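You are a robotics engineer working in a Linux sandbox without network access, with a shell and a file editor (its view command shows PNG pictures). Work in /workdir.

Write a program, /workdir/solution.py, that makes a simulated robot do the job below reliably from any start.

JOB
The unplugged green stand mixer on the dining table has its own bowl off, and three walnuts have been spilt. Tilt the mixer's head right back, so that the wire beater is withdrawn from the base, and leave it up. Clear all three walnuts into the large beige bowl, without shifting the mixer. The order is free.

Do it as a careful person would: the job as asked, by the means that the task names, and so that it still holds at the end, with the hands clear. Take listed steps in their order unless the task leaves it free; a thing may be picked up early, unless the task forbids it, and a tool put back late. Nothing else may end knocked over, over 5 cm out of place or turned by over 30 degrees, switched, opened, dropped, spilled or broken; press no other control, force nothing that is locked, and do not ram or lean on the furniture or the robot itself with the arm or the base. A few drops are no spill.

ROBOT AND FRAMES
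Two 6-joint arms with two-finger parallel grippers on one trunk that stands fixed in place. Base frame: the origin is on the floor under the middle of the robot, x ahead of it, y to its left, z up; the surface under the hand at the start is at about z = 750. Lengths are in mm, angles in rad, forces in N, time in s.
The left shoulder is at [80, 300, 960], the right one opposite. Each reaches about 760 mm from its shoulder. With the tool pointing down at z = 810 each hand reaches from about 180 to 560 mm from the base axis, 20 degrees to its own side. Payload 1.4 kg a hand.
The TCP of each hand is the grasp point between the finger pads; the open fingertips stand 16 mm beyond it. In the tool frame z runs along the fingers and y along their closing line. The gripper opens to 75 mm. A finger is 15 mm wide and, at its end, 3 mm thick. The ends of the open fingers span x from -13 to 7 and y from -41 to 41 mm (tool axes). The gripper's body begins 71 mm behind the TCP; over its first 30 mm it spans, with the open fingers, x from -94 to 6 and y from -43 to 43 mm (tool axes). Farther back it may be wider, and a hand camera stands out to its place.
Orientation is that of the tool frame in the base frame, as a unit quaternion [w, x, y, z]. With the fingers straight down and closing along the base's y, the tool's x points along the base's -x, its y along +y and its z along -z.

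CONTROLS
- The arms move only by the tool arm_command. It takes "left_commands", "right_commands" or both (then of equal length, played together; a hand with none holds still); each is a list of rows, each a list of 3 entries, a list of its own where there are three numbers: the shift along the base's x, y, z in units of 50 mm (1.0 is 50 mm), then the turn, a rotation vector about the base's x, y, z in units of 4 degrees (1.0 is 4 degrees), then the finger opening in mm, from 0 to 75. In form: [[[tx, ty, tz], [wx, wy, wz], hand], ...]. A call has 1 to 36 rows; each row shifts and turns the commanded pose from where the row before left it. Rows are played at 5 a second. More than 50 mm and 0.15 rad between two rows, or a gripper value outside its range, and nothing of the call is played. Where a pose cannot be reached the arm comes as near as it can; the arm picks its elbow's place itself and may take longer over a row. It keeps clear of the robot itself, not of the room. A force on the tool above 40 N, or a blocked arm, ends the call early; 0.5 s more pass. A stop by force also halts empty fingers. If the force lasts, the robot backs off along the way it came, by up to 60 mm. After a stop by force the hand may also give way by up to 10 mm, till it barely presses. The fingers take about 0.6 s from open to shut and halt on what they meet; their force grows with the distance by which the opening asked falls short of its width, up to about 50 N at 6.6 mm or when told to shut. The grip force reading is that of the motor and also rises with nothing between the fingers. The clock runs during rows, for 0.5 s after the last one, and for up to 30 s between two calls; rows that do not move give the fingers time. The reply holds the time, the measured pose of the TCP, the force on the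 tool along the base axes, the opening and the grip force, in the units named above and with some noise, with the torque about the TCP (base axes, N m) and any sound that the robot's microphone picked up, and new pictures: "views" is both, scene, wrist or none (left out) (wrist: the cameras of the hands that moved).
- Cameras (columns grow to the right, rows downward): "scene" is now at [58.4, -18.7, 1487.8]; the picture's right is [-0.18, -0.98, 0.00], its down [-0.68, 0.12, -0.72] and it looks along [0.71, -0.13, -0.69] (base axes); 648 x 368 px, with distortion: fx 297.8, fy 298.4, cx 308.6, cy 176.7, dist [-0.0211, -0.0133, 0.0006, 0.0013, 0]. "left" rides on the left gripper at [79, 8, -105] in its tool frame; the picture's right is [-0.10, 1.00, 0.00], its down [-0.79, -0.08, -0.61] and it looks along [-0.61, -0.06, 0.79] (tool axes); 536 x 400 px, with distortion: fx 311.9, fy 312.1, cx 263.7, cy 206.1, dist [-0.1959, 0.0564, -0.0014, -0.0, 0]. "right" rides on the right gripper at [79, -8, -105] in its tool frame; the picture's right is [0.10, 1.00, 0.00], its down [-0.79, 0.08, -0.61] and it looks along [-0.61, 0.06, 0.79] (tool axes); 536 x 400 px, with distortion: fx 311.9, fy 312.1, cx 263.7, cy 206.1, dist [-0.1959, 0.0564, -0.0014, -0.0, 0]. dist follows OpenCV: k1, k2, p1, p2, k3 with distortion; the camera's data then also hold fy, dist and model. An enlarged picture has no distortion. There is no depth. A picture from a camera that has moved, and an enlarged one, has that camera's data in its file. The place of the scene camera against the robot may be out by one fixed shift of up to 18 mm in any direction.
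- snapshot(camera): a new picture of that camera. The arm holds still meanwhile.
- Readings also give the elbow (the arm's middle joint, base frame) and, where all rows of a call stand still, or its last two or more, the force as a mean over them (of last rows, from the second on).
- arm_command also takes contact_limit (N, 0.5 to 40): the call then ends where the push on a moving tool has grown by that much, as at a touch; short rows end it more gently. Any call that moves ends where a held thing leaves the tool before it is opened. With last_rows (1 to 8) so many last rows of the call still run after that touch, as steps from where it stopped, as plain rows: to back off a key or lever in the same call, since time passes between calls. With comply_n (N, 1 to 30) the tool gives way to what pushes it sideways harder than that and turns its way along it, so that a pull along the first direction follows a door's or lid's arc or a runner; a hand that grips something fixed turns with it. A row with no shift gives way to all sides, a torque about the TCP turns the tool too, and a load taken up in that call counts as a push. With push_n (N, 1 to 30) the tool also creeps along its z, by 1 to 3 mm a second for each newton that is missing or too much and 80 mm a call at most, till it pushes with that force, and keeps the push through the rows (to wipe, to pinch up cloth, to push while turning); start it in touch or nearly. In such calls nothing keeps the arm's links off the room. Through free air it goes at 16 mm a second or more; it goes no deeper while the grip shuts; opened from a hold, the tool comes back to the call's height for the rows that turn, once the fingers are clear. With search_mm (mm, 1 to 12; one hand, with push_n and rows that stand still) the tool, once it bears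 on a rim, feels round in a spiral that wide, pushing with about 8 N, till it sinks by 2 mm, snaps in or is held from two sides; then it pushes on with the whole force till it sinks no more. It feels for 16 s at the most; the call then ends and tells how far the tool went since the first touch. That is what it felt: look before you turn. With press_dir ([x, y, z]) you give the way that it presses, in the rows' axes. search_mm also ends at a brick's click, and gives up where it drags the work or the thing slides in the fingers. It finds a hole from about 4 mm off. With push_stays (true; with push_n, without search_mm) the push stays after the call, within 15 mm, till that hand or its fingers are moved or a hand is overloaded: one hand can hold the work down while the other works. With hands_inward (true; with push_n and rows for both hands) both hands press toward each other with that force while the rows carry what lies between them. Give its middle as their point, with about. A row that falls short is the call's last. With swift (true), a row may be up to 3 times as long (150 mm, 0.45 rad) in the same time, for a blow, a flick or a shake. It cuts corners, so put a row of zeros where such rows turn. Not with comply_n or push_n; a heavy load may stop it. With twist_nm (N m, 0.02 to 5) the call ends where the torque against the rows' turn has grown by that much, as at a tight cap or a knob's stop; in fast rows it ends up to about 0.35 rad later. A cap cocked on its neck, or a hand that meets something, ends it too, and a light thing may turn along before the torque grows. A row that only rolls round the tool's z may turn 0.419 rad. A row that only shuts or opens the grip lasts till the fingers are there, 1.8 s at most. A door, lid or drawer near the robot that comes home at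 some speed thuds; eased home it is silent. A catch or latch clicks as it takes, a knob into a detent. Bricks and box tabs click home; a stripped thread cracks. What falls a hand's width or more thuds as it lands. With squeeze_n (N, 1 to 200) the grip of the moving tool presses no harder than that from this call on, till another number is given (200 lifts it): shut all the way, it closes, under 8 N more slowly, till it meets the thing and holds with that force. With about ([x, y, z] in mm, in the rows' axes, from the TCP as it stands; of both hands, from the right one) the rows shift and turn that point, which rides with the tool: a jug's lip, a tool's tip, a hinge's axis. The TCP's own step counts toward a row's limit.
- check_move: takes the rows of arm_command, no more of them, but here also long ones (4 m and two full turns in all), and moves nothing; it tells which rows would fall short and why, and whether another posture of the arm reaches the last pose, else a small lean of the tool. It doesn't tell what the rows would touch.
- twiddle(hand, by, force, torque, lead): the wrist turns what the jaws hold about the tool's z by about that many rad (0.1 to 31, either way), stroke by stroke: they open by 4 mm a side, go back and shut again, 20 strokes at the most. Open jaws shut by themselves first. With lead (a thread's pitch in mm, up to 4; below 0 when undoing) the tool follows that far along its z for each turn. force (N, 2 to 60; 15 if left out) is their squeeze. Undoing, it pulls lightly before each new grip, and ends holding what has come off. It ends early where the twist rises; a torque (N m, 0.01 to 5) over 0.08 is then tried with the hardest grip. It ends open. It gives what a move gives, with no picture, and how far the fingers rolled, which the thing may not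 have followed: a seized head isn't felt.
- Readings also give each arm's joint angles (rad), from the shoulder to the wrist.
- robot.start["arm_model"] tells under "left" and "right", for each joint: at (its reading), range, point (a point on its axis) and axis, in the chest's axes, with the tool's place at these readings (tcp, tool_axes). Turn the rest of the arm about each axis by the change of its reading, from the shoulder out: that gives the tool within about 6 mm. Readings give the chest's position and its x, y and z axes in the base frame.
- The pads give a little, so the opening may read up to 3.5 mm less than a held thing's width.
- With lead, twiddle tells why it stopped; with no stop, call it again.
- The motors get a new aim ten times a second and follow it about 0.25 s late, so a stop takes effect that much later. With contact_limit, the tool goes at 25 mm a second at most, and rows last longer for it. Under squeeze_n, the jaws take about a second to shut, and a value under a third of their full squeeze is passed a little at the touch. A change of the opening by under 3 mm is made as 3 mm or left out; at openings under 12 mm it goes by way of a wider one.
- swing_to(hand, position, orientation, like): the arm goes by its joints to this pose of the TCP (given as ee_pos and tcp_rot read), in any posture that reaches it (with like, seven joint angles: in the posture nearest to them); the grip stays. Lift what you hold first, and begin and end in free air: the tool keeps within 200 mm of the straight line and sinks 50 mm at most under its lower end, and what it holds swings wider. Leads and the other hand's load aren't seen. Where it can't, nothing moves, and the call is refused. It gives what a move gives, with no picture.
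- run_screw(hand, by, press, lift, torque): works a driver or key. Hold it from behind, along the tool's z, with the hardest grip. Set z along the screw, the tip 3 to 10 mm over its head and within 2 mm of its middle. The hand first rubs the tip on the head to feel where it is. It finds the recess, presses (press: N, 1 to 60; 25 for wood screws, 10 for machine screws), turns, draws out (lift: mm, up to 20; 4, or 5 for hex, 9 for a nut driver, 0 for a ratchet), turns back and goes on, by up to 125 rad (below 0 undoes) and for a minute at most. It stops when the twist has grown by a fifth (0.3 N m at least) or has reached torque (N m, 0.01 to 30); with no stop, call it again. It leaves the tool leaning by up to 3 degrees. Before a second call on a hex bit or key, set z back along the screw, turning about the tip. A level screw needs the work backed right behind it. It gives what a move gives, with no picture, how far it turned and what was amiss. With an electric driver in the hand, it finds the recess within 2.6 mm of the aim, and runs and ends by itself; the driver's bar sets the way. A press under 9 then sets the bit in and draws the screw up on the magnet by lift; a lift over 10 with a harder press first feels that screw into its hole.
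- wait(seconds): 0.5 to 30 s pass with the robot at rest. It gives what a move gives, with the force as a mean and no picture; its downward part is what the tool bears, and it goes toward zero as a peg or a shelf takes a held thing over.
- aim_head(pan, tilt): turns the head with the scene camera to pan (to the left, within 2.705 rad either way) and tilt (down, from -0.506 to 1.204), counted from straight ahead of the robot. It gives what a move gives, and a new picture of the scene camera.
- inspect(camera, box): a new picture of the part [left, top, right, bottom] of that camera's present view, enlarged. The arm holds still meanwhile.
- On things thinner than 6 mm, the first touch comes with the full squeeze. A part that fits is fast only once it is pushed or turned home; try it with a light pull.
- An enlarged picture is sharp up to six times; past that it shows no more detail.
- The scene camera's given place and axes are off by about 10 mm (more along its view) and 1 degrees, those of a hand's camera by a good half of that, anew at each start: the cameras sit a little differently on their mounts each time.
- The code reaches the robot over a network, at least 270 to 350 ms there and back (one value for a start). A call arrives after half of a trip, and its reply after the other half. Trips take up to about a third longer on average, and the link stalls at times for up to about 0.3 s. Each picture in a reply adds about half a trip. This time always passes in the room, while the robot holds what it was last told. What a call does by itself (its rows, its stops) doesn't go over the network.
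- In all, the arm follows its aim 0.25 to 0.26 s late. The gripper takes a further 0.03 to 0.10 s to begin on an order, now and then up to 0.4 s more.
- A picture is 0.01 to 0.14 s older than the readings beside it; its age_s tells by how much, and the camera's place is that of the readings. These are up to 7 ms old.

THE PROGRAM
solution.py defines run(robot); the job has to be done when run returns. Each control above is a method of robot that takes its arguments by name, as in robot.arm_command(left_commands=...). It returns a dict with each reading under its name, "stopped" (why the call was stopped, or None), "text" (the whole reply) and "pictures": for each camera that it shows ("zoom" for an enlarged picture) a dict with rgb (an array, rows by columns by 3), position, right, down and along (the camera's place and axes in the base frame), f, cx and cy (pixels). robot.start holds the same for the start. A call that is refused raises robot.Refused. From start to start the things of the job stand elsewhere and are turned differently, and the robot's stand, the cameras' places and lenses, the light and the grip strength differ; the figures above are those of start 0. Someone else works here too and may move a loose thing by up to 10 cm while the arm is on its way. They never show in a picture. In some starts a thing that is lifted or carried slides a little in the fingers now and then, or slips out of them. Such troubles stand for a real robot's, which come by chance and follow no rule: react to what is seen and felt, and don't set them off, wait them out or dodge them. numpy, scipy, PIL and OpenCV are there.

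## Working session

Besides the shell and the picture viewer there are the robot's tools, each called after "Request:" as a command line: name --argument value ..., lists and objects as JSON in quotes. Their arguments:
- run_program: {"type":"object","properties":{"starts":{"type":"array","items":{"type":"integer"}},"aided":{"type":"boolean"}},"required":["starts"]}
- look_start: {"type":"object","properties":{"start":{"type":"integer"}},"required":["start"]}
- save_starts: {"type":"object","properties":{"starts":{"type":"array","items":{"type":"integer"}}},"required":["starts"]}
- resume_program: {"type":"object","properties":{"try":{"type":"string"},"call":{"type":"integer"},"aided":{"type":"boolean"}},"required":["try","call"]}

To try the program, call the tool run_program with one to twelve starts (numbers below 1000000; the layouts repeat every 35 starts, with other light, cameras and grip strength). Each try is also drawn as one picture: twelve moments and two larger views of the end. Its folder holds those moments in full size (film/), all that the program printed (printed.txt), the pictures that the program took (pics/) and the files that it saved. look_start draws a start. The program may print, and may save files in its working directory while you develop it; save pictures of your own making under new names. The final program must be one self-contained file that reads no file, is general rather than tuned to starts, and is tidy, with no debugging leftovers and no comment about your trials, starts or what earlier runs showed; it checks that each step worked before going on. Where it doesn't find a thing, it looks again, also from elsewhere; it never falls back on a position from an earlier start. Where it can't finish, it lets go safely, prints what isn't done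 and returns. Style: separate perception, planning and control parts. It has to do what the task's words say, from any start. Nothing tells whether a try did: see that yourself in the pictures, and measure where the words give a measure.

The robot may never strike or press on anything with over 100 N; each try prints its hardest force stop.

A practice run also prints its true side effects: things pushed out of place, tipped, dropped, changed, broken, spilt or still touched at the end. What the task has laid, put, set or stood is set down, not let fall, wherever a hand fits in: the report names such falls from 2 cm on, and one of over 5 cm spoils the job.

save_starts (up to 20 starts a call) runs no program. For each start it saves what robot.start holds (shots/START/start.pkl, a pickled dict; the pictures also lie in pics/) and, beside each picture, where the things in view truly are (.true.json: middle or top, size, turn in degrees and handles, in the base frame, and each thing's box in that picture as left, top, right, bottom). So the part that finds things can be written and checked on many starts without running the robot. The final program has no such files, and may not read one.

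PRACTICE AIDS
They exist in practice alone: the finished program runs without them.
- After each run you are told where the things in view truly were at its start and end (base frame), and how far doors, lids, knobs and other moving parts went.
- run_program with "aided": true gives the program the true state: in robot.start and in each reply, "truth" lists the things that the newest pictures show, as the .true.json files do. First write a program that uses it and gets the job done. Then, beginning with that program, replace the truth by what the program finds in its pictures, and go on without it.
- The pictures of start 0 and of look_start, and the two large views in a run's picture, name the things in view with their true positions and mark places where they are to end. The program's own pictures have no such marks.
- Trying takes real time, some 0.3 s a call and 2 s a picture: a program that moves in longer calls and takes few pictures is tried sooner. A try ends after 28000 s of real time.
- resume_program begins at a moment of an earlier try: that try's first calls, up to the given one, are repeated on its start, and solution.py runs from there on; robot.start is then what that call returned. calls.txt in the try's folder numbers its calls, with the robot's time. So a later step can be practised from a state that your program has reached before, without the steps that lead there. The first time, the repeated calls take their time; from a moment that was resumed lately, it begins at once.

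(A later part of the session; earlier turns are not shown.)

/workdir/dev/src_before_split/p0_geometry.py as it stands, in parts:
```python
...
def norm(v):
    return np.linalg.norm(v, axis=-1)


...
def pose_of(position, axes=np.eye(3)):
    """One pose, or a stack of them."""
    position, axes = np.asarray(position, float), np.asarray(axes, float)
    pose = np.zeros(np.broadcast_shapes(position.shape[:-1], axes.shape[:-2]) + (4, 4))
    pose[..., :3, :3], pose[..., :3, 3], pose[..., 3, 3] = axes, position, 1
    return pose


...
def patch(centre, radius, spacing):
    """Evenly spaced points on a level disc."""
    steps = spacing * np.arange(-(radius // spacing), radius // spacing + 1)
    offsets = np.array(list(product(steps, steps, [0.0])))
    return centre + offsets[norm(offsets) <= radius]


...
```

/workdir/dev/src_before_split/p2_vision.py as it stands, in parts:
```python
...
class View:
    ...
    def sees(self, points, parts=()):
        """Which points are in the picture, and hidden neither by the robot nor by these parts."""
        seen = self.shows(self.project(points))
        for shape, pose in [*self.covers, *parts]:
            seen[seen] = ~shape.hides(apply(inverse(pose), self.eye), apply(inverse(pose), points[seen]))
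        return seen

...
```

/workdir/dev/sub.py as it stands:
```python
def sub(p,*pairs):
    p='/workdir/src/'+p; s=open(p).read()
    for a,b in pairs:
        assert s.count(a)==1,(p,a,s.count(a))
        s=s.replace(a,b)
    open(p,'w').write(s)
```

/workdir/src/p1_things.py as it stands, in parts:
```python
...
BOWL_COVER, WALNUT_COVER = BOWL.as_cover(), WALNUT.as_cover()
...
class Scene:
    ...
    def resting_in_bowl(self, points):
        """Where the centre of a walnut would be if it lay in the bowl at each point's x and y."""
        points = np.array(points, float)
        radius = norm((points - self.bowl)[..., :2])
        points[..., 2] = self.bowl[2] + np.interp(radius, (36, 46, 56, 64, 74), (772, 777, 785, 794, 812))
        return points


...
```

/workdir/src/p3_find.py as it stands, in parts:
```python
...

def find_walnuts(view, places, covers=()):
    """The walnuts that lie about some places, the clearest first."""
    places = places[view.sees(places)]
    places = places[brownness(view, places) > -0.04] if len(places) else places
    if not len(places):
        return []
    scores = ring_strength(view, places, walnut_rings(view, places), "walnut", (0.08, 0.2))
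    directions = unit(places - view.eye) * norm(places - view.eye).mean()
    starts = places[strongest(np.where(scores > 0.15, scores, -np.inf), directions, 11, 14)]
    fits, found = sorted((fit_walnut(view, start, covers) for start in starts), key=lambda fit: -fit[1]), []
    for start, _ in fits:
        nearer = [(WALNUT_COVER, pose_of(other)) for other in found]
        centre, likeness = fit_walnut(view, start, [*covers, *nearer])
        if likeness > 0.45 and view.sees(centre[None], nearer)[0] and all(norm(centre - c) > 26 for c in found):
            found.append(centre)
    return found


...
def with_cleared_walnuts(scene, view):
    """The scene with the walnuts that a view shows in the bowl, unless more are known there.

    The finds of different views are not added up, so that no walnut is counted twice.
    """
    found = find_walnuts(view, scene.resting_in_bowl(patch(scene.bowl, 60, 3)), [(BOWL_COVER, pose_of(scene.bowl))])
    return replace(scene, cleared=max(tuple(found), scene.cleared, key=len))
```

```bash
cd /workdir && cat src/p4_planning.py
```

```text
# ======================================================================================
# Planning
# ======================================================================================

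PICK_OPENING, RELEASE_OPENING, BAR_OPENING, BAR_RELEASE = 62.0, 44.0, 50.0, 26.0
WALNUT_HOLD = vec(-0.5, 0, 7)  # held here, a walnut's underside stands about 3 mm beyond the fingertips
ROUTE_ROOM, AMPLE_ROOM, LEAST_ROOM = 24.0, 10.0, 1.5
AMPLE_SPARE, LEAST_SPARE = 50.0, 2.0
STEADY_SPARE = 30.0  # an arm that is stretched farther than this cannot be placed finely
EASY_FLEX = 0.25  # how far a soft joint may give under a load at no cost
RELAY_COST = 3.0
SEARCH_RADIUS = 380.0


def room_at(arm, parts, angles, opening, held=None, grazing=False, ample=AMPLE_ROOM):
    """The gap between the arm and the things, up to `ample`. Far from the TCP it is less sure, and counts for less.

    With `grazing`, the fingertips may come down to the level surfaces that a walnut can lie on.
    """
    centres, radii, distances = arm.balls(angles, opening, held)
    doubt = 1 + np.minimum(distances, 180) / 80
    margin = radii + ample * doubt
    gap = np.broadcast_to(margin, centres.shape[:-1]).copy()
    for shape, pose in parts:
        local = apply(inverse(pose), centres)
        near = np.nonzero(np.maximum(shape.low - local, local - shape.high).max(-1) < margin)
        credit = 14 * (distances[near[-1]] < 55) if grazing and shape in (TABLE, BASE, PLATE) else 0
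        gap[near] = np.minimum(gap[near], shape.distance(local[near]) + credit)
    return ((gap - radii) / doubt).min(-1)


class Rating:
    """Weighs candidate moves by their cost and by the room and the reach that they have to spare.

    A move costs more if its `entry`, the pose that it starts from, is near or like that of one that has failed.
    """

    def __init__(self, arm, entry, cost):
        self.arm, self.cost, self.spare = arm, cost, np.minimum(arm.joints(entry)[1], AMPLE_SPARE)
        self.room = np.full(len(cost), AMPLE_ROOM)
        for mishap in arm.mishaps:
            apart = ((entry - mishap) ** 2).sum(-2)
            self.cost = self.cost + 2 * np.exp(-apart[:, 3] / 80 ** 2) * (1 + np.exp(-8 * apart[:, :3].sum(1)))

    def must_reach(self, poses):
        self.spare = np.minimum(self.spare, self.arm.joints(poses)[1])

    def must_bear(self, poses, force):
        aims = self.arm.pressing(poses, force)
        self.spare = np.minimum(self.spare, self.arm.travel_left(aims))
        self.cost = self.cost + 40 * np.maximum(abs(aims - self.arm.joints(poses)[0]).max(-1) - EASY_FLEX, 0)

    def must_clear(self, poses, parts, opening, **options):
        self.must_reach(poses)
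        worth = np.flatnonzero((self.spare > 0) & (self.room > -5))
        for some in np.array_split(worth, 1 + len(worth) // 200):
            room = room_at(self.arm, parts, self.arm.joints(poses[some])[0], opening, **options)
            self.room[some] = np.minimum(self.room[some], room)

    def must_see(self, poses, walnut, parts):
        """The cone from the hand's camera to a walnut has to pass these parts."""
        shares = np.linspace(0.1, 0.8, 12)
        eyes = poses[:, :3, :3] @ HAND_CAMERA + poses[:, :3, 3]
        sight = walnut + (1 - shares[:, None]) * (eyes - walnut)[:, None]
        for shape, pose in parts:
            gap = shape.distance(apply(inverse(pose), sight)) - shares * WALNUT.radius
            self.room = np.minimum(self.room, gap.min(1))

    @property
    def feasible(self):
        return (self.room > LEAST_ROOM) & (self.spare > LEAST_SPARE)

    @property
    def merit(self):
        def worth(amount, ample):
            return np.log(np.maximum(amount, 1) / ample) + np.minimum(amount - 1, 0) / 4
        room = np.where(self.spare > 0, self.room, -5)
        return 6 * worth(room, AMPLE_ROOM) + 3 * worth(self.spare, AMPLE_SPARE) - self.cost


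def search(make, rate, *ranges):
    """The best plan that make(...) gives for values within the ranges, or None if none is feasible.

    Ever fewer of the best random candidates are improved, each by itself, in ever smaller steps.
    """
    low, high = np.array(ranges, float).T
    size, random = len(ranges), np.random.default_rng(0)
    values = random.uniform(low, high, (50 * size ** 2, size))
    merits = rate(make(*values.T)).merit
    for share, width in ((20, 0.12), (14, 0.08), (9, 0.06), (5, 0.04), (3, 0.03), (2, 0.02), (1, 0.015), (1, 0.01)):
        best = values[np.argsort(-merits)[:share * size]]
        steps = width * (high - low) * random.normal(size=(len(best), 10, size))
        steps[:, 0] = 0
        tries = np.clip(best[:, None] + steps, low, high)
        merits = rate(make(*tries.reshape(-1, size).T)).merit.reshape(len(best), -1)
        values, merits = tries[np.arange(len(best)), merits.argmax(1)], merits.max(1)
    rating = rate(make(*values.T))
    index = np.where(rating.feasible, rating.merit, -np.inf).argmax()
    return replace(make(*values[index]), merit=rating.merit[index]) if rating.feasible[index] else None


def best_of(plans):
    return max((plan for plan in plans if plan is not None), key=lambda plan: plan.merit, default=None)


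def stacked(*columns):
    return np.stack(np.broadcast_arrays(*columns), -1).astype(float)


def backed(poses, distance):
    """Tool poses drawn back along the fingers."""
    return shifted(poses, -distance * poses[..., :3, 2])


@dataclass(frozen=True)
class Lift:
    """A way to hold the head's handle through its arc, with one finger above the bar and one below."""
    arm: Arm
    roll: float
    first_slant: float
    last_slant: float
    first_pitch: float
    last_pitch: float
    sideways: float
    depth: float
    merit: float = 0.0

    def pose(self, scene):
        share = scene.tilt / FULL_TILT
        slant = (1 - share) * self.first_slant + share * self.last_slant
        pitch = (1 - share) * self.first_pitch + share * self.last_pitch
        axes = scene.mixer[:3, :3] @ turn(stacked(0, pitch, 0)) @ tool_axes(slant, np.pi / 2, self.roll)
        grip = apply(scene.head_pose(), BAR_MIDDLE + stacked(0, self.sideways, 0))
        return pose_of(grip, axes) @ pose_of(stacked(2, 0, -self.depth))

    def entry(self, scene):
        return backed(self.pose(scene), 110)


def bar_heading(scene):
    """The way that the handle goes as the head rises."""
    return unit(scene.head_pose()[:3, :3] @ np.cross(Y, BAR_MIDDLE - HINGE))


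def bar_opening(scene):
    return np.interp(scene.tilt, (0, 20 * DEG), (BAR_OPENING, BAR_RELEASE))


def plan_lift(arms, scene):
    stages = [replace(scene, tilt=tilt) for tilt in np.linspace(scene.tilt, FULL_TILT, 3)]
    checks = [*[(stage, 2 * BAR.radius, 0) for stage in stages], *[(scene, bar_opening(scene), d) for d in (0, 110)],
              *[(stages[-1], BAR_RELEASE, d) for d in (0, 25, 70)]]

    def rate(lifts):
        pitches = abs(lifts.first_pitch) + abs(lifts.last_pitch + 0.2)
        slants = abs(lifts.first_slant) + abs(lifts.last_slant) + abs(lifts.last_slant - lifts.first_slant)
        rating = Rating(lifts.arm, lifts.entry(scene),
                        2 * slants + 2 * pitches + abs(lifts.sideways) / 16 + (lifts.depth - 5) / 4)
        for stage in stages:
            rating.must_reach(lifts.pose(stage))
            rating.must_bear(lifts.pose(stage), (15 if stage is stages[0] else 12) * bar_heading(stage))
        for stage, opening, distance in checks:
            parts = [part for part in stage.parts() if part[0] is not BAR]
            rating.must_clear(backed(lifts.pose(stage), distance), parts, opening)
        return rating

    ranges = (-0.6, 0.6), (-0.6, 0.6), (-0.4, 0.25), (-0.6, 0.3), (-12, 12), (5, 8)
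    return best_of(search(partial(Lift, arm, roll), rate, *ranges) for arm in arms for roll in (-np.pi / 2, np.pi / 2))


@dataclass(frozen=True)
class Reach:
    """A straight move that brings the point `hold` of the tool to a place; `way_out` leads back."""
    arm: Arm
    place: np.ndarray
    axes: np.ndarray
    way_out: np.ndarray
    hold: np.ndarray = field(default_factory=WALNUT_HOLD.copy)
    merit: float = 0.0

    @property
    def lean(self):
        return np.arccos(np.clip(-self.axes[..., 2, 2], -1, 1))

    def pose(self, share_out=0.0):
        return pose_of(self.place + share_out * self.way_out, self.axes) @ pose_of(-self.hold)


def plan_pick(arm, scene, place, leans=(0, 55 * DEG)):
    """How to take a walnut from a place on a level surface, or to set one down there."""
    parts = scene.without(place).parts()

    def make(heading, lean):
        axes = tool_axes(heading, lean)
        return Reach(arm, place, axes, 70 * unit(0.4 * Z - axes[..., 2]))

    def rate(reaches):
        wrist = arm.joints(reaches.pose())[0][:, 4:] - (np.pi / 2, 0)
        rating = Rating(arm, reaches.pose(1.0), 5 * abs(reaches.lean - 25 * DEG) + abs(wrist).sum(1))
        for share in (0.0, 0.4, 1.0):
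            rating.must_see(reaches.pose(share), place, scene.solids())
            rating.must_clear(reaches.pose(share), parts, PICK_OPENING + 6, grazing=True)
        rating.cost += np.maximum(STEADY_SPARE - rating.spare, 0) / 2
        return rating

    return search(make, rate, (-np.pi, np.pi), leans)


def plan_relay(pick, scene, other_arm):
    """Where to set a picked walnut down on the mixer's base, so that the other hand can take it on."""
    options = []
    for local in product((-132, -20), (-75, 0, 75)):
        place = scene.resting(apply(scene.mixer, vec(*local, 0)))
        level = np.ptp(scene.resting(circle(place, 12, 8))[:, 2]) < 1
        if level and all(norm(place - centre) > 55 for centre in scene.loose):
            onward = plan_pick(other_arm, scene, place)
            put = onward and plan_pick(pick.arm, scene, place, (pick.lean - 8 * DEG, pick.lean + 8 * DEG))
            options.append(put and replace(put, merit=put.merit + onward.merit))
    return best_of(options)


def plan_drop_off(arm, scene, hold, like=None):
    """How to set a held walnut down in the bowl; with `like`, in the attitude of that plan."""
    parts = [(WALNUT_CORE if shape is WALNUT else shape, pose) for shape, pose in scene.parts()]
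    floor = scene.resting_in_bowl(scene.bowl)[2]

    def make(x, y, gap, retreat, *attitude):
        axes = like.axes if like else tool_axes(*attitude)
        place = scene.resting_in_bowl(scene.bowl + stacked(x, y, 0))
        for centre in scene.cleared:
            rise = np.sqrt(np.maximum((2 * WALNUT.radius + 2) ** 2 - norm((place - centre)[..., :2]) ** 2, 0))
            place[..., 2] = np.maximum(place[..., 2], (centre[2] + rise) * (rise > 0))
        place[..., 2] += gap
        slope = Z + axes[..., 2] / axes[..., 2:, 2] * (1, 1, 0) * np.asarray(retreat)[..., None]
        return Reach(arm, place, axes, (scene.bowl[2] + BOWL.rim_height + 50 - place[..., 2:]) * slope, hold)

    def rate(reaches):
        wrist = arm.joints(reaches.pose())[0][:, 4:] - (np.pi / 2, 0)
        off_centre, fall = norm((reaches.place - scene.bowl)[:, :2]), reaches.place[:, 2] - floor
        rating = Rating(arm, reaches.pose(1.0), np.interp(fall, (0, 13, 22, 60), (0, 3, 12, 20))
                        + (off_centre / 40) ** 2 + 0.5 * abs(wrist).sum(1))
        for share in (0.0, 0.25, 0.6, 1.0):
            rating.must_clear(reaches.pose(share), parts, RELEASE_OPENING, held=hold if share > 0.5 else None)
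        return rating

    outward = arm.heading_to(scene.bowl)
    attitudes = () if like else ((outward - 0.8, outward + 0.8), (0, 50 * DEG), (-1.6, 1.6))
    return search(make, rate, (-46, 46), (-46, 46), (4, 9), (0, 1), *attitudes)


def plan_clearing(arms, scene):
    """The pick of the walnut that is easiest to clear, and a place to relay it to if one hand cannot do it all."""
    drop_offs = {arm: plan_drop_off(arm, scene, WALNUT_HOLD) for arm in arms}
    picks = [pick for arm in arms for walnut in scene.loose if (pick := plan_pick(arm, scene, walnut))]
    options = [(pick.merit + drop_offs[pick.arm].merit, pick, None) for pick in picks if drop_offs[pick.arm]]
    best = max((merit for merit, *_ in options), default=-np.inf)
    for pick, other in product(picks, arms):
        if other is not pick.arm and drop_offs[other]:
            merit = pick.merit + drop_offs[other].merit - RELAY_COST
            relay = plan_relay(pick, scene, other) if merit > best else None
            if relay:
                options.append((merit + relay.merit, pick, relay))
    return max(options, key=lambda option: option[0], default=(0, None, None))[1:]


def plan_look(arm, scene, target):
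    """How to hold the hand so that its camera looks down on a point."""
    def make(heading, lean):
        return Reach(arm, target, tool_axes(heading, lean), Z, vec(-30, 0, 170))

    def rate(reaches):
        rating = Rating(arm, reaches.pose(), 4 * reaches.lean + abs(arm.joints(reaches.pose())[0][:, 5]))
        rating.must_clear(reaches.pose(), scene.parts(), FULL_OPENING)
        return rating

    return search(make, rate, (-np.pi, np.pi), (0, 40 * DEG))


def between(angles, spacing=0.025):
    """Closely spaced joint angles along straight joint moves through the given ones."""
    steps = [np.linspace(a, b, 2 + int(abs(b - a).max() / spacing))[1:] for a, b in zip(angles, angles[1:])]
    return np.vstack([angles[:1], *steps])


def plan_route(arm, scene, start, goal, opening, held=None):
    """Joint angles that lead the tool from one pose to another, by a short way that keeps well clear of the things."""
    ends, parts = arm.joints(np.array([start, goal]))[0], scene.parts()
    needed = min(AMPLE_ROOM / 2, room_at(arm, parts, ends, opening, held).min() - 1)
    routes = [ends]
    for poses in [np.array([start, goal]), *arm.chain(np.linspace(*ends, 5)[1:-1])[0][:, None]]:
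        for shift in product((0, -50, -110, -190), (-90, 0, 90), (-70, 0, 25, 55, 100, 160)):
            angles, spare = arm.joints(shifted(poses, shift))
            if spare.min() > LEAST_SPARE:
                routes.append(np.vstack([ends[:1], angles, ends[1:]]))

    def steps(path):
        return norm(np.gradient(arm.chain(path)[0][:, :3, 3], axis=0)) + 2

    best, least_cost = None, np.inf
    for path in sorted(map(between, routes), key=lambda path: steps(path).sum()):
        if steps(path).sum() > least_cost:
            break
        room = room_at(arm, parts, path, opening, held, ample=ROUTE_ROOM)
        cost = steps(path) @ (1 + 25 * (1 - room / ROUTE_ROOM) ** 2)
        if room.min() >= needed and cost < least_cost:
            best, least_cost = path, cost
    return best


def rest_pose(arm):
    """Where a hand waits: out to its side, clear of the things and of the scene camera's view of them."""
    return pose_of(vec(320, 430 * arm.side, 930), tool_axes(25 * DEG * arm.side, 0.0))


def search_spots(scene, view):
    """Where a hand should look for a lost walnut: first where the view is blocked, then near the things."""
    middle = scene.middle()
    spots = scene.resting(patch(middle, SEARCH_RADIUS, 20))
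    spots = spots[scene.has_room(spots)]
    scores = 150 * ~view.sees(spots, scene.solids() + scene.mixer_parts()) - norm(spots - middle - TABLE_TOP * Z)
    return spots[strongest(scores, spots, 140, 14)]
```

```bash
cd /workdir && cat src/p5_control.py
```

```text
# ======================================================================================
# Control
# ======================================================================================

TRAVEL_PACE, CARRY_PACE, NEAR_PACE = 36.0, 22.0, 10.0  # mm a row
WALNUT_SQUEEZE, BAR_SQUEEZE = 18, 30
TOUCH = 11.0  # more force than the joints' friction shows
RIGHT_BACK = FULL_TILT - 2.5 * DEG
MOST_STEPS, MOST_LIFTS, MOST_MISSES = 24, 6, 5


class Setback(Exception):
    """A step did not work. The job backs out, looks at the scene anew and goes on from there."""


class Link:
    """The robot, and the latest of each of its readings."""

    def __init__(self, robot):
        self.robot, self.readings = robot, dict(robot.start)

    def call(self, control, **arguments):
        try:
            reply = getattr(self.robot, control)(**arguments)
        except self.robot.Refused as refusal:
            raise Setback(f"{control} was refused: {refusal}") from refusal
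        self.readings.update(reply)
        return reply

    def picture(self, camera):
        return self.call("snapshot", camera=camera)["pictures"][camera]


class Hand:
    """One arm with its gripper and its camera."""

    def __init__(self, link, name):
        self.link, self.name, self.arm = link, name, Arm(name)
        self.aim, self.opening = self.pose, FULL_OPENING
        self.pick = None  # how the walnut in the fingers was picked
        self.exit = None  # the least opening and the poses that lead out of a tight place
        self.mount, self.mount_support = np.eye(4), 0.0
        self.calibrate(link.robot.start["pictures"][name])

    def reading(self, name):
        return np.asarray(self.link.readings[f"{self.name}_{name}"], float)

    @property
    def pose(self):
        return pose_of(self.tcp, Rotation.from_quat(np.roll(self.reading("tcp_rot"), -1)).as_matrix())

    @property
    def tcp(self):
        return self.reading("ee_pos")

    @property
    def width(self):
        return float(self.reading("grip_width"))

    @property
    def held(self):
        """Where a held walnut is in the tool's frame, or None."""
        return self.pick.hold if self.pick and self.width > 22 else None

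    def screen(self):
        """This arm as a part that hides things from the scene camera."""
        centres, radii, _ = self.arm.balls(self.arm.joints(self.pose)[0], self.width)
        return Screen(centres, radii + 14), np.eye(4)

    def calibrate(self, picture):
        mount, support = find_camera_mount(View(picture, inverse(self.pose)), self.width)
        if support > max(self.mount_support, 0.7):
            self.mount, self.mount_support = mount, support

    def look(self):
        picture = self.link.picture(self.name)
        covers = [(shape, self.pose) for shape in (PALM, *map(Block, finger_points(self.width)))]
        if self.held is not None:
            covers.append((WALNUT_COVER, self.pose @ pose_of(self.held)))
        return HandView(picture, self.pose @ self.mount @ inverse(self.pose), covers, self.tcp)

    def play(self, aims, still=1, **options):
        """Command these poses, a row each, and then some rows that stand still."""
        rows = []
        for aim in [*aims, *[aims[-1]] * still]:
            shift, rotation = (aim - self.aim)[:3, 3] / 50, turn_between(self.aim, aim) / (4 * DEG)
            rows.append([shift.tolist(), rotation.tolist(), float(self.opening)])
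            self.aim = aim
        for first in range(0, len(rows), 36):
            reply = self.link.call("arm_command", **{f"{self.name}_commands": rows[first:first + 36]}, **options)
            if reply["stopped"]:
                self.aim = self.pose
                raise Setback(f"the {self.name} arm was stopped: {reply['stopped']}")

    def follow(self, path, pace):
        """Go along a path of joint angles from where the hand is, easing in and out."""
        poses = self.arm.chain(path)[0]
        turns = norm(np.array([turn_between(a, b) for a, b in zip(poses, poses[1:])]))
        effort = np.r_[0, np.cumsum(np.maximum(norm(np.diff(poses[:, :3, 3], axis=0)), 280 * turns))] / pace
        rows = int(np.ceil(effort[-1])) + 2
        speed = np.minimum(np.minimum(np.arange(rows) + 1, rows - np.arange(rows)), 2.5)
        marks = effort[-1] * np.cumsum(speed) / speed.sum()
        self.aim = poses[0]
        self.play(self.arm.chain(np.stack([np.interp(marks, effort, joint) for joint in path.T], 1))[0])

    def glide(self, *poses, pace=NEAR_PACE):
        self.follow(between(self.arm.joints(np.array([self.pose, *poses]))[0]), pace)

    def settle(self, pose, tolerance=1.5):
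        """Glide to a pose, and make up for what the soft joints fall short of it, unless the hand meets something."""
        for _ in range(4):
            if norm(pose[:3, 3] - self.tcp) < tolerance:
                break
            self.glide(pose)
            if norm(self.reading("contact_force")) > TOUCH:
                break

    def travel(self, scene, goal, opening):
        """Go to a pose by a route that is clear of the things."""
        path = plan_route(self.arm, scene, self.pose, goal, max(self.width, opening), self.held)
        if path is None:
            raise Setback(f"the {self.name} hand has no clear way")
        self.opening = opening
        self.follow(path, TRAVEL_PACE if self.held is None else CARRY_PACE)

    @contextmanager
    def step_from(self, scene, entry, opening):
        """Go to the pose from which a step starts, and back out after it. If the step fails, plans are warned."""
        try:
            self.travel(scene, entry, opening)
            self.exit = opening, [self.pose]
            yield
        except Setback:
            self.arm.mishaps.append(entry)
            raise
        self.back_out()

    def back_out(self):
        if self.exit:
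            (opening, poses), self.exit = self.exit, None
            if self.opening < opening:
                self.opening, self.pick = opening, None
                self.play([self.aim], still=3)
            if norm(poses[-1][:3, 3] - self.tcp) > 3:
                self.glide(*poses, pace=1.5 * NEAR_PACE)

    def grip(self, squeeze):
        self.opening = 0.0
        self.play([self.aim], still=4, squeeze_n=squeeze)

    def check_hold(self):
        if self.held is None:
            raise Setback("the walnut slipped out of the fingers")

    def set_down(self, reach):
        """Lower the held walnut to its place. It is let go as the hand backs out."""
        self.check_hold()
        way_out = [reach.pose(share) for share in (0.25, 0.6, 1.0)]
        self.glide(*way_out[::-1], reach.pose(0.05))
        self.settle(reach.pose(), 2.5)
        self.check_hold()
        self.exit = RELEASE_OPENING, way_out

    def put_on_level(self, scene, put):
        with self.step_from(scene, put.pose(1.0), 0.0):
            self.set_down(put)

    def rest(self, scene):
        """Back out, put a held walnut back where it lay, and go aside."""
        self.back_out()
        if self.held is not None:
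            self.put_on_level(scene, self.pick)
        self.pick = None
        if norm(self.tcp - rest_pose(self.arm)[:3, 3]) > 30:
            self.travel(scene, rest_pose(self.arm), FULL_OPENING)


class Lookout:
    """Surveys the things with the scene camera."""
    AIMS = [(0, 0.8), (0.6, 0.8), (-0.6, 0.8), (0, 0.5), (0, 1.1)]

    def __init__(self, link, hands):
        self.link, self.hands = link, hands
        self.mount, self.mount_doubt, self.wide = np.eye(4), 1.0, None

    @property
    def correction(self):
        return self.wide.pose @ inverse(self.wide.read_pose)

    def correct(self, motion):
        """Move the camera, and with it all that is seen from now on."""
        self.wide.pose = motion @ self.wide.pose
        self.mount = inverse(self.wide.read_pose) @ self.wide.pose

    def look(self):
        self.wide = View(self.link.picture("scene"), covers=[hand.screen() for hand in self.hands])
        self.wide.pose = self.wide.read_pose @ self.mount

    def close_up(self, points):
        reply = self.link.call("inspect", camera="scene", box=self.wide.box_round(points, 12))
        return View(reply["pictures"]["zoom"], self.correction, self.wide.covers)

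    def mixer(self, last):
        """The mixer's place and tilt; it is looked for where it was last, and then everywhere."""
        fits = [fit_mixer(self.wide, last.moved(-last.mixer[2, 3] * Z), self.mount_doubt)] if last else []
        if not fits or fits[0][2] < 0.7:
            fits += [fit_mixer(self.wide, guess, self.mount_doubt)
                     for tilt in np.linspace(0, FULL_TILT, 5) for guess in guess_mixers(self.wide, tilt, 4)]
        scene, rough, _ = max(fits, key=lambda fit: fit[2])
        corners = np.vstack([apply(scene.mixer, BASE.corners), apply(scene.head_pose(), HEAD.corners)])
        view = self.close_up(apply(inverse(rough), corners))
        view.pose = rough @ view.pose
        scene, fine, support = fit_mixer(view, scene, self.mount_doubt)
        if support < 0.55:
            return None
        self.correct(fine @ rough)
        self.mount_doubt = 1e-3
        return scene

    def bowl(self, scene, last):
        """The scene with the bowl and the walnuts in it; it is looked for where it was last, and then everywhere."""
        for near, radius in [*([(last.bowl, 130)] if last else []), (scene.mixer[:3, 3], 620)]:
            place = find_bowl(self.wide, scene, near * (1, 1, 0), radius)[0]
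            view = self.close_up(np.vstack([circle(place + z * Z, 125) for z in (TABLE_TOP, BOWL.rim_height)]))
            place, _, support = find_bowl(view, scene, place, 15)
            if support > 0.6:
                return with_cleared_walnuts(Scene(scene.mixer, scene.tilt, place), view)
        return None

    def walnuts_near(self, scene, centre, radius):
        if not self.wide.shows(self.wide.project(centre)):
            return scene
        return with_loose_walnuts(scene, self.close_up(circle(centre, radius)), patch(centre, radius, 3))

    def survey(self, last):
        """The scene, with the walnuts that are on the mixer or in the bowl. It turns the head if it has to."""
        for aim in [None, *self.AIMS]:
            if aim:
                self.link.call("aim_head", pan=aim[0], tilt=aim[1])
            self.look()
            scene = self.mixer(last)
            scene = scene and self.bowl(scene, last)
            if scene:
                return self.walnuts_near(scene, apply(scene.mixer, vec(-90, 0, BASE_TOP)), 215)
        raise Setback("the mixer or the bowl is not to be seen")


class Job:
    """Surveys the scene, does the next step that it calls for, and surveys it again."""

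    def __init__(self, robot):
        self.link = Link(robot)
        self.hands = [Hand(self.link, name) for name in ("left", "right")]
        self.arms = [hand.arm for hand in self.hands]
        self.lookout = Lookout(self.link, self.hands)
        self.scene = None
        self.lifts = 0
        self.misses = []  # the places from which a walnut could not be taken

    def hand_of(self, plan):
        return self.hands[self.arms.index(plan.arm)]

    # ----- The mixer's head

    def sight_handle(self, hand, twist, reach):
        """Shift the scene to where the hand's camera shows the mixer. Returns the view's twist."""
        guess = twisted(twist, hand.tcp)
        motion, support = align(hand.look(), moved_parts(self.scene.mixer_parts(), guess),
                                vec(25, 25, 25, *[HandView.TWIST_DOUBT] * 3), reach, vec(-0.3, 0, 0.3) * reach)
        if support < 0.45:
            raise Setback("the hand's camera does not find the mixer where it was")
        self.scene = self.scene.moved(hand.tcp - apply(inverse(motion @ guess), hand.tcp))
        return turn_between(np.eye(4), motion @ guess)

    def raise_head(self):
        self.lifts += 1
        lift = plan_lift(self.arms, self.scene)
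        if lift is None:
            raise Setback("neither hand can reach the mixer's handle")
        hand, surveyed, twist = self.hand_of(lift), self.scene, 0 * Z
        with hand.step_from(self.scene, lift.entry(self.scene), bar_opening(self.scene)):
            for reach, distance in ((84, 40), (36, 0), (24, 0)):
                twist = self.sight_handle(hand, twist, reach)
                hand.settle(backed(lift.pose(self.scene), distance))
            self.lookout.correct(pose_of((self.scene.mixer - surveyed.mixer)[:3, 3] * (1, 1, 0)))
            hand.grip(BAR_SQUEEZE)
            if not 6 < hand.width < 17:
                raise Setback("the fingers did not close on the handle")
            self.scene = self.scene.moved(hand.tcp - lift.pose(self.scene)[:3, 3])
            try:
                self.swing_head(hand, lift)
            finally:
                hand.exit = BAR_RELEASE, [backed(hand.pose, 25), backed(hand.pose, 70)]

    def swing_head(self, hand, lift):
        """Lead the held handle up its arc, with just the force that it takes, till the head meets its stop."""
        def lead_to(tilt, force):
            stage = replace(self.scene, tilt=tilt)
            aim = hand.arm.chain(hand.arm.pressing(lift.pose(stage), force * bar_heading(stage)))[0]
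            rows = 1 + int(max(norm((aim - hand.aim)[:3, 3]) / NEAR_PACE, norm(turn_between(hand.aim, aim)) / 0.04))
            way = np.linspace(*hand.arm.joints(np.array([hand.aim, aim]))[0], rows + 1)[1:]
            hand.play(hand.arm.chain(way)[0], still=3)
            asked, now = (apply(inverse(stage.mixer), point) - HINGE for point in (lift.pose(stage)[:3, 3], hand.tcp))
            self.scene = replace(stage, tilt=tilt + np.arctan2(np.cross(asked, now)[1], asked @ now))
            if hand.width < 5:
                raise Setback("the handle slipped out of the fingers")
            return -hand.reading("mean force") @ bar_heading(self.scene)

        hand.aim, force, pushes = hand.pose, 4.0, []
        while self.scene.tilt < FULL_TILT - 5 * DEG:
            if force > 30 or len(pushes) > 90:
                raise Setback("the head does not give way")
            tilt = self.scene.tilt
            pushes.append(lead_to(tilt + 1.5 * DEG, force))
            force = max(0.0, force + np.interp(self.scene.tilt - tilt, vec(0.4, 1.3, 2.2, 4) * DEG, (2, 0, 0, -2)))
        running = np.median(pushes[-4:] or [13.0])
        for tilt in np.arange(self.scene.tilt + 1.5 * DEG, FULL_TILT + 4 * DEG, 0.3 * DEG):
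            if lead_to(tilt, force) > running + 3.5 and self.scene.tilt > RIGHT_BACK:
                break
        lead_to(self.scene.tilt, 0.0)

    # ----- The walnuts

    def sight_walnut(self, hand, pick, leeway):
        """The pick, moved to where the hand's camera shows its walnut."""
        steps = np.linspace(-leeway, leeway, 17)
        found = find_walnuts(hand.look(), pick.place + np.array(list(product(steps, repeat=3))))
        nearest = min(found, key=lambda centre: norm(centre - pick.place), default=None)
        if nearest is None or norm(nearest - pick.place) > 1.3 * leeway:
            raise Setback("the hand's camera does not find the walnut where it was")
        return replace(pick, place=nearest)

    def take(self, hand, pick):
        with hand.step_from(self.scene, pick.pose(1.0), PICK_OPENING):
            others = self.scene.without(pick.place)
            for leeway, share, above in ((38, 0.4, 0), (20, 0.0, 6), (14, 0.0, 0)):
                pick = self.sight_walnut(hand, pick, leeway)
                hand.settle(shifted(pick.pose(share), above * Z), 1.5 + 5 * share)
            if norm(pick.pose()[:3, 3] - hand.tcp) > 9:
                raise Setback("the fingers did not get round the walnut")
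            hand.grip(WALNUT_SQUEEZE)
            if not 26 < hand.width < 40:
                raise Setback("the fingers did not close on the walnut")
            self.scene, hand.pick, hand.exit = others, pick, (0.0, [pick.pose(0.4), pick.pose(1.0)])
        hand.check_hold()

    def sight_bowl(self, hand):
        """The scene with the bowl, and the walnuts in it, where the hand's camera shows them."""
        view = hand.look()
        place, twist, support = find_bowl(view, self.scene, self.scene.bowl, 130)
        if support < 0.6:
            raise Setback("the hand's camera does not find the bowl")
        view.move(twisted(-twist, view.pivot))
        return with_cleared_walnuts(self.scene.with_bowl_at(place), view)

    def put_in_bowl(self, hand):
        """Carry the held walnut over the bowl, follow the bowl if it is not where it was, and set the walnut in it."""
        for _ in range(3):
            hand.check_hold()
            drop_off = plan_drop_off(hand.arm, self.scene, hand.held)
            if drop_off is None:
                break
            with hand.step_from(self.scene, drop_off.pose(1.0), 0.0):
                expected, self.scene = self.scene.bowl, self.sight_bowl(hand)
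                if norm(self.scene.bowl - expected) < 30:
                    drop_off = plan_drop_off(hand.arm, self.scene, drop_off.hold, like=drop_off)
                    if drop_off:
                        hand.set_down(drop_off)
                        return
        raise Setback("the hand cannot reach into the bowl")

    def clear_walnut(self):
        pick, relay = plan_clearing(self.arms, self.scene)
        if pick is None:
            self.misses += self.scene.loose
            raise Setback("no hand can bring a walnut to the bowl")
        hand = self.hand_of(pick)
        try:
            self.take(hand, pick)
        except Setback:
            self.misses.append(pick.place)
            raise
        if relay:
            hand.put_on_level(self.scene, replace(relay, place=relay.place + hand.pick.place - pick.place))
        else:
            self.put_in_bowl(hand)

    # ----- Looking round

    def hand_above(self, target):
        """A hand that has been brought to look down on a point, or None if neither can."""
        look = best_of(plan_look(arm, self.scene, target) for arm in self.arms)
        if look is None:
            return None
        self.hand_of(look).travel(self.scene, look.pose(), FULL_OPENING)
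        return self.hand_of(look)

    def looks(self):
        """Look at the scene, pausing after each look: the survey, into the bowl, over the table and behind things."""
        self.scene = self.lookout.survey(self.scene)
        yield
        if hand := self.hand_above(self.scene.resting_in_bowl(self.scene.bowl)):
            self.scene = self.sight_bowl(hand).with_bowl_at(self.scene.bowl)
            hand.rest(self.scene)
            yield
        middle = self.scene.middle() + TABLE_TOP * Z
        for tile in sorted(patch(middle, SEARCH_RADIUS, 220), key=lambda tile: norm(tile - middle)):
            self.scene = self.lookout.walnuts_near(self.scene, tile, 175)
            yield
        for spot in search_spots(self.scene, self.lookout.wide):
            if hand := self.hand_above(spot):
                self.scene = with_loose_walnuts(self.scene, hand.look(), patch(spot, 150, 3))
                hand.rest(self.scene)
                yield

    def look_round(self):
        """Look till the next step is plain or all the walnuts are seen in the bowl."""
        for _ in self.looks():
            for centre in self.scene.loose:
                if sum(norm(centre - miss) < 25 for miss in self.misses) >= MOST_MISSES:
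                    self.scene = self.scene.without(centre)
            if self.next_step() or len(self.scene.cleared) >= WALNUT_COUNT:
                return

    # ----- The job as a whole

    def make_ready(self):
        """Bring the hands out of the scene camera's view, and calibrate their cameras again where that is unsure."""
        for hand in self.hands:
            hand.glide(shifted(hand.pose, 30 * Z), rest_pose(hand.arm), pace=TRAVEL_PACE)
            if hand.mount_support < 0.85:
                hand.calibrate(self.link.picture(hand.name))

    def rest_hands(self):
        if self.scene is None:
            self.make_ready()
        else:
            for hand in self.hands:
                hand.rest(self.scene)

    def next_step(self):
        if self.scene.tilt < RIGHT_BACK and self.lifts < MOST_LIFTS:
            return self.raise_head
        return self.clear_walnut if self.scene.loose else None

    def undone(self):
        if self.scene is None:
            return ["the mixer and the bowl were not found"]
        missing = max(WALNUT_COUNT - len(self.scene.cleared), len(self.scene.loose))
        return (["the mixer's head is not right back"] * bool(self.scene.tilt < RIGHT_BACK)
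                + [f"{missing} of the walnuts not seen in the bowl"] * (missing > 0))

    def run(self):
        """The last two rounds begin no new step, so that the hands can let go and come clear."""
        for rounds_left in range(MOST_STEPS + 2, 0, -1):
            try:
                self.rest_hands()
                self.look_round()
                step = self.next_step()
                if step is None or rounds_left <= 2:
                    break
                step()
            except Setback as setback:
                print(f"Setback: {setback}.")
        undone = "; ".join(self.undone())
        print(f"Not done: {undone}." if undone else "Done: the head is right back and the walnuts are in the bowl.")


def run(robot):
    Job(robot).run()
```

```bash
cd /workdir && cat dev/tail.py dev/walstat.py dev/buildf.sh dev/sub.py; ls dev
```

```text
# ---------------- development logging ----------------
import warnings; warnings.filterwarnings('ignore',message='Gimbal')
import pickle as _pk, time as _tm, traceback as _tb
np.set_printoptions(suppress=True, precision=1, linewidth=200)
_LOG=[]; _TRUTH={}; _CALLS=[]; _TXT=[]; _print=print
def _say(*a): _TXT.append(' '.join(str(x) for x in a))
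def print(*a): _say(*a); _print('[%d]'%len(_CALLS),*a)
def _short(t):
    return t['name'][-6:], (t['now'] if 'now' in t else [round(v) for v in t['centre']])
_call=Link.call
def _logged(self, control, **a):
    r=_call(self, control, **a)
    if 'truth' in r and r.get('pictures'):
        _TRUTH['now']=r['truth']
    _CALLS.append((control,{k:v for k,v in a.items() if 'commands' not in k},{k:v for k,v in r.items() if k!='pictures'}))
    for l in r.get('text','').split('\n'):
        if 'sound' in l: print('   '+l[:150])
        if 'reach' in l: _say('   '+l[:150])
    return r
Link.call=_logged
def _pack(x):
    if isinstance(x,View): return ('View2',cv2.imencode('.png',x.rgb)[1],x.read_pose,x.pose.copy(),x.focal,x.centre,x.distortion,type(x).__name__,_pack(list(x.covers)),x.pivot)
    if isinstance(x,Scene): return ('Scene',x.mixer,x.tilt,x.bowl,x.loose,x.cleared)
    if isinstance(x,Shape):
        for n,v in globals().items():
            if v is x: return ('Name',n)
        if isinstance(x,Block): return ('Block',x.corners)
        if isinstance(x,Screen): return ('Screen',x.centres,x.radii)
        if isinstance(x,Cup): return ('Name','BOWL_COVER')
        return ('Name','WALNUT_COVER')
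    if isinstance(x,(list,tuple)): return [_pack(v) for v in x]
    if isinstance(x,dict): return {k:_pack(v) for k,v in x.items()}
    if isinstance(x,np.ndarray) and x.size>3000: return x.astype(np.float32)
    return x
def _wrap(name,show):
    f=globals()[name]
    def g(*a,**k):
        if (name=='align' and isinstance(a[1][0][0],Edge)) or (name=='fit_mixer' and a[0].distortion.any()): return f(*a,**k)
        pa=_pack(a); r=f(*a,**k)
        _LOG.append((name,len(_CALLS),pa,_pack(k),_pack(r),_TRUTH.get('now')))
        _say('  [%d] %s%s %s'%(len(_CALLS),name,'*' if isinstance(a[0],HandView) else '',show(r,*a,**k)))
        return r
    globals()[name]=g
def _tr(n): return [np.array(t['centre']) for t in _TRUTH.get('now') or [] if t['name']==n]
def _err(c,n):
    t=_tr(n)
    return (c-min(t,key=lambda p:norm(p-c))).round(0) if t else ''
_wrap('align',lambda r,v,*a,**k:'shift %s turn %s sup %.2f'%(apply(r[0],v.eye+150*v.pose[:3,2])-v.eye-150*v.pose[:3,2],turn_between(np.eye(4),r[0])/DEG,r[1]))
_wrap('fit_mixer',lambda r,*a,**k:'%s yaw %.1f tilt %.1f sup %.2f %s'%(r[0].mixer[:3,3],np.degrees(np.arctan2(r[0].mixer[1,0],r[0].mixer[0,0])),r[0].tilt/DEG,r[2],[_short(t) for t in _TRUTH.get('now') or [] if t['name'] in('stand mixer','stand mixer head')]))
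_wrap('find_bowl',lambda r,*a,**k:'%s tw %s sup %.2f err %s'%(r[0],r[1][:2]/DEG,r[2],_err(r[0]+796*Z,'batter bowl')))
_wrap('find_walnuts',lambda r,*a,**k:' '.join('%s e%s'%(c.round(0),_err(c,'walnut')) for c in r)+' (%d)'%len(_tr('walnut')))
def _zyz(R):
    a=Rotation.from_matrix(R).as_euler('ZYZ',degrees=True); return np.round([a[0],180-a[1],a[2]])
def _plan(name):
    f=globals()[name]
    def g(*a,**k):
        t=_tm.process_time(); r=f(*a,**k)
        for p in (r if isinstance(r,tuple) else [r]):
            if isinstance(p,Reach): _say('  %s %s %s %s merit %.1f (%.0fs)'%(name,p.arm.name,p.place,_zyz(p.axes),p.merit,_tm.process_time()-t))
            if isinstance(p,Lift): _say('  %s %s %s %.0f %.0f merit %.1f'%(name,p.arm.name,np.degrees([p.roll,p.first_slant,p.last_slant,p.first_pitch,p.last_pitch]),p.sideways,p.depth,p.merit))
        return r
    globals()[name]=g
for _n in('plan_lift','plan_clearing','plan_drop_off'): _plan(_n)
_play=Hand.play
def _play2(self,aims,still=1,**o):
    swing=still==3 and self.opening==0
    _play(self,aims,still,**o)
    if swing:
        sc=_JOB[0].scene; f=self.reading('mean force'); t=bar_heading(sc)
        _say('   [%d] from %.1f push %.1f rad %.1f w %.1f'%(len(_CALLS),sc.tilt/DEG,-f@t,f@np.cross(t,sc.mixer[:3,1]),self.width))
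    elif still>=3:
        _say('   [%d] %s open %.0f width %.1f force %.1f tcp %s'%(len(_CALLS),self.name,self.opening,self.width,self.reading('finger_force'),self.tcp))
        if _AIDED[0] and _ZOOM and still==4: _JOB[0].lookout.close_up(circle(self.tcp,70))
Hand.play=_play2
_AIDED=[False]; _JOB=[None]; _ZOOM=False
def run(robot):
    _AIDED[0]='truth' in robot.start
    try:
        _JOB[0]=Job(robot); _say('mounts',[(h.mount[:3,3]+h.mount[:3,:3]@vec(79,0,-105)-vec(79,0,-105),round(h.mount_support,2)) for h in _JOB[0].hands])
        _JOB[0].run()
    except Exception: print(_tb.format_exc())
    print('time',_JOB[0].link.readings['time'],'cpu %.0f'%_tm.process_time())
    _pk.dump((_LOG,_CALLS),open('log.pkl','wb')); open('log.txt','w').write('\n'.join(_TXT)+'\n')
exec(open('/workdir/dev/load.py').read())
# replays the walnut searches of aided runs; lists misses and false finds
import collections
from multiprocessing import Pool
def one(run):
    ims=[]; n=collections.Counter(); out=[]; seen=set()
    for name,c,a,k,r,t in entries(run):
        T=lambda nm:[np.array(x['centre']) for x in t or [] if x['name']==nm]
        if name=='find_bowl':
            bc=c; bsc=Scene(a[1].mixer,a[1].tilt,r[0])
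            if T('batter bowl'): tb=T('batter bowl')[0]
            if not isinstance(a[0],HandView): off=(r[0]-tb)*(1,1,0); sc=bsc
        if name!='find_walnuts': continue
        v,places=a[:2]; hand=isinstance(v,HandView); tr=[w+off*(not hand) for w in T('walnut')]; tol=22 if hand else 10
        inb=[norm((w-tb)[:2])<65 and w[2]<800 for w in T('walnut')]
        if c==bc: kind='bowl'; got=with_cleared_walnuts(bsc,v).cleared; want=[w for w,i in zip(tr,inb) if i]
        elif len(a)>2:
            if not len(places): continue
            kind='loose'; got=with_loose_walnuts(sc,v,places).loose
            want=[w for w,i in zip(tr,inb) if not i and norm(places-w).min()<9 and v.sees(w[None],sc.solids())[0]]; tr=[w for w,i in zip(tr,inb) if not i]
        else: continue
        miss=[w for w in want if all(norm(w-g)>tol for g in got)]; false=[g for g in got if all(norm(w-g)>tol for w in tr)]
        n[kind,hand,'want']+=len(want); n[kind,hand,'miss']+=len(miss); n[kind,hand,'false']+=len(false); n[kind,hand,'toomany']+=len(got)>len(want) and kind=='bowl'
        key=(kind,hand,len(want),len(got))
        if (miss or false) and key not in seen:
            seen.add(key); out.append(' '.join(map(str,(run[5:],c,kind+'*'*hand,'miss',[w.round().tolist() for w in miss],'false',[w.round().tolist() for w in false]))))
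            for w in (miss+false)[:1]:
                p=v.project(w).astype(int); im=v.rgb[:,:,::-1].copy()
                for g in got: im=draw(v,[(WALNUT,pose_of(g))],im)
                p=np.clip(p,0,v.size.astype(int)-1); im=np.pad(im,((80,80),(80,80),(0,0)))[p[1]:p[1]+160,p[0]:p[0]+160]; im=cv2.resize(im,(200,200)); cv2.putText(im,f'{run[5:]}:{c}',(2,12),0,.4,(0,255,255)); ims.append(im)
    return n,out,ims
if __name__=='__main__':
    with Pool(2) as P: R=P.map(one,sys.argv[1:])
    print('\n'.join(l for r in R for l in r[1])); print(sorted(sum((r[0] for r in R),collections.Counter()).items())); ims=[i for r in R for i in r[2]]
    if ims:
        while len(ims)%7: ims.append(ims[0]*0)
        cv2.imwrite('/tmp/m.png',np.vstack([np.hstack(ims[i:i+7]) for i in range(0,min(len(ims),35),7)]))
#!/bin/sh
# usage: dev/buildf.sh "['carry','bowl']"   (practice-only build with injected faults; run aided)
cd /workdir; cat src/p[0-9]*.py dev/tail.py > solution.py; sed "s/^_KINDS=KINDS/_KINDS=$1/" dev/faults.py >> solution.py; python3 -c "import solution" && wc -l solution.py
def sub(p,*pairs):
    p='/workdir/src/'+p; s=open(p).read()
    for a,b in pairs:
        assert s.count(a)==1,(p,a,s.count(a))
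        s=s.replace(a,b)
    open(p,'w').write(s)
G.pkl
G2.pkl
bowlfit.py
build.sh
buildf.sh
camcorr.pkl
colors.py
cover.py
dropstat.py
e1.py
e2.py
e3.py
e4.py
faults.py
findtest.py
fingerfit.py
geomfit.py
geomfit2.py
held.py
lib0.py
likeness.py
load.py
mont.py
moves.py
pickstat.py
plantest.py
showalign.py
showbowl.py
showwal.py
solution_016.py
src_before_split
sub.py
tail.py
truth.py
walfeat.py
walstat.py
```

```bash
cd /workdir && cat > /tmp/e.py <<'EOF'
exec(open('/workdir/dev/sub.py').read())
sub('p3_find.py',
('''def find_walnuts(view, places, covers=()):''','''def find_walnuts(view, places, covers=(), least_likeness=0.45):'''),
('''        if likeness > 0.45 and view.sees(centre[None], nearer)[0] and all(norm(centre - c) > 26 for c in found):
''','''        apart = all(norm(centre - other) > 26 for other in found)
        if likeness > least_likeness and apart and view.sees(centre[None], nearer)[0]:
'''),
('''    The finds of different views are not added up, so that no walnut is counted twice.
    """
    found = find_walnuts(view, scene.resting_in_bowl(patch(scene.bowl, 60, 3)), [(BOWL_COVER, pose_of(scene.bowl))])
''','''    The finds of different views are not added up, so that no walnut is counted twice. In the plain bowl
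    nothing else looks like a walnut, so a fainter outline will do.
    """
    places = scene.resting_in_bowl(patch(scene.bowl, 60, 3))
    found = find_walnuts(view, places, [(BOWL_COVER, pose_of(scene.bowl))], least_likeness=0.38)
'''))
sub('p1_things.py') if False else None
EOF
python3 /tmp/e.py; grep -n "^class Cup" -B5 src/*.py | head; dev/build.sh dev; time python3 dev/walstat.py runs/014_* runs/015_* runs/017_* runs/018_* runs/019_* 2>&1 | tail -40
```

```text
src/p1_things.py-1-
src/p1_things.py-2-
src/p1_things.py:3:class Cup(Shape):
1703 solution.py
015_start115 99 bowl* miss [[440.0, 301.0, 773.0]] false []
015_start127 105 bowl miss [[358.0, 122.0, 772.0]] false [[355.0, 119.0, 785.0]]
015_start127 127 bowl miss [[358.0, 122.0, 772.0]] false [[355.0, 119.0, 785.0]]
017_start6 214 loose* miss [[400.0, -20.0, 765.0]] false []
019_start64 131 bowl miss [[692.0, 141.0, 772.0]] false [[680.0, 137.0, 784.0]]
[(('bowl', False, 'false'), 3), (('bowl', False, 'miss'), 3), (('bowl', False, 'want'), 243), (('bowl', True, 'miss'), 1), (('bowl', True, 'want'), 122), (('loose', False, 'want'), 398), (('loose', True, 'miss'), 1), (('loose', True, 'want'), 7)]
real	1m38.958s
user	3m1.454s
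sys	0m5.478s
```

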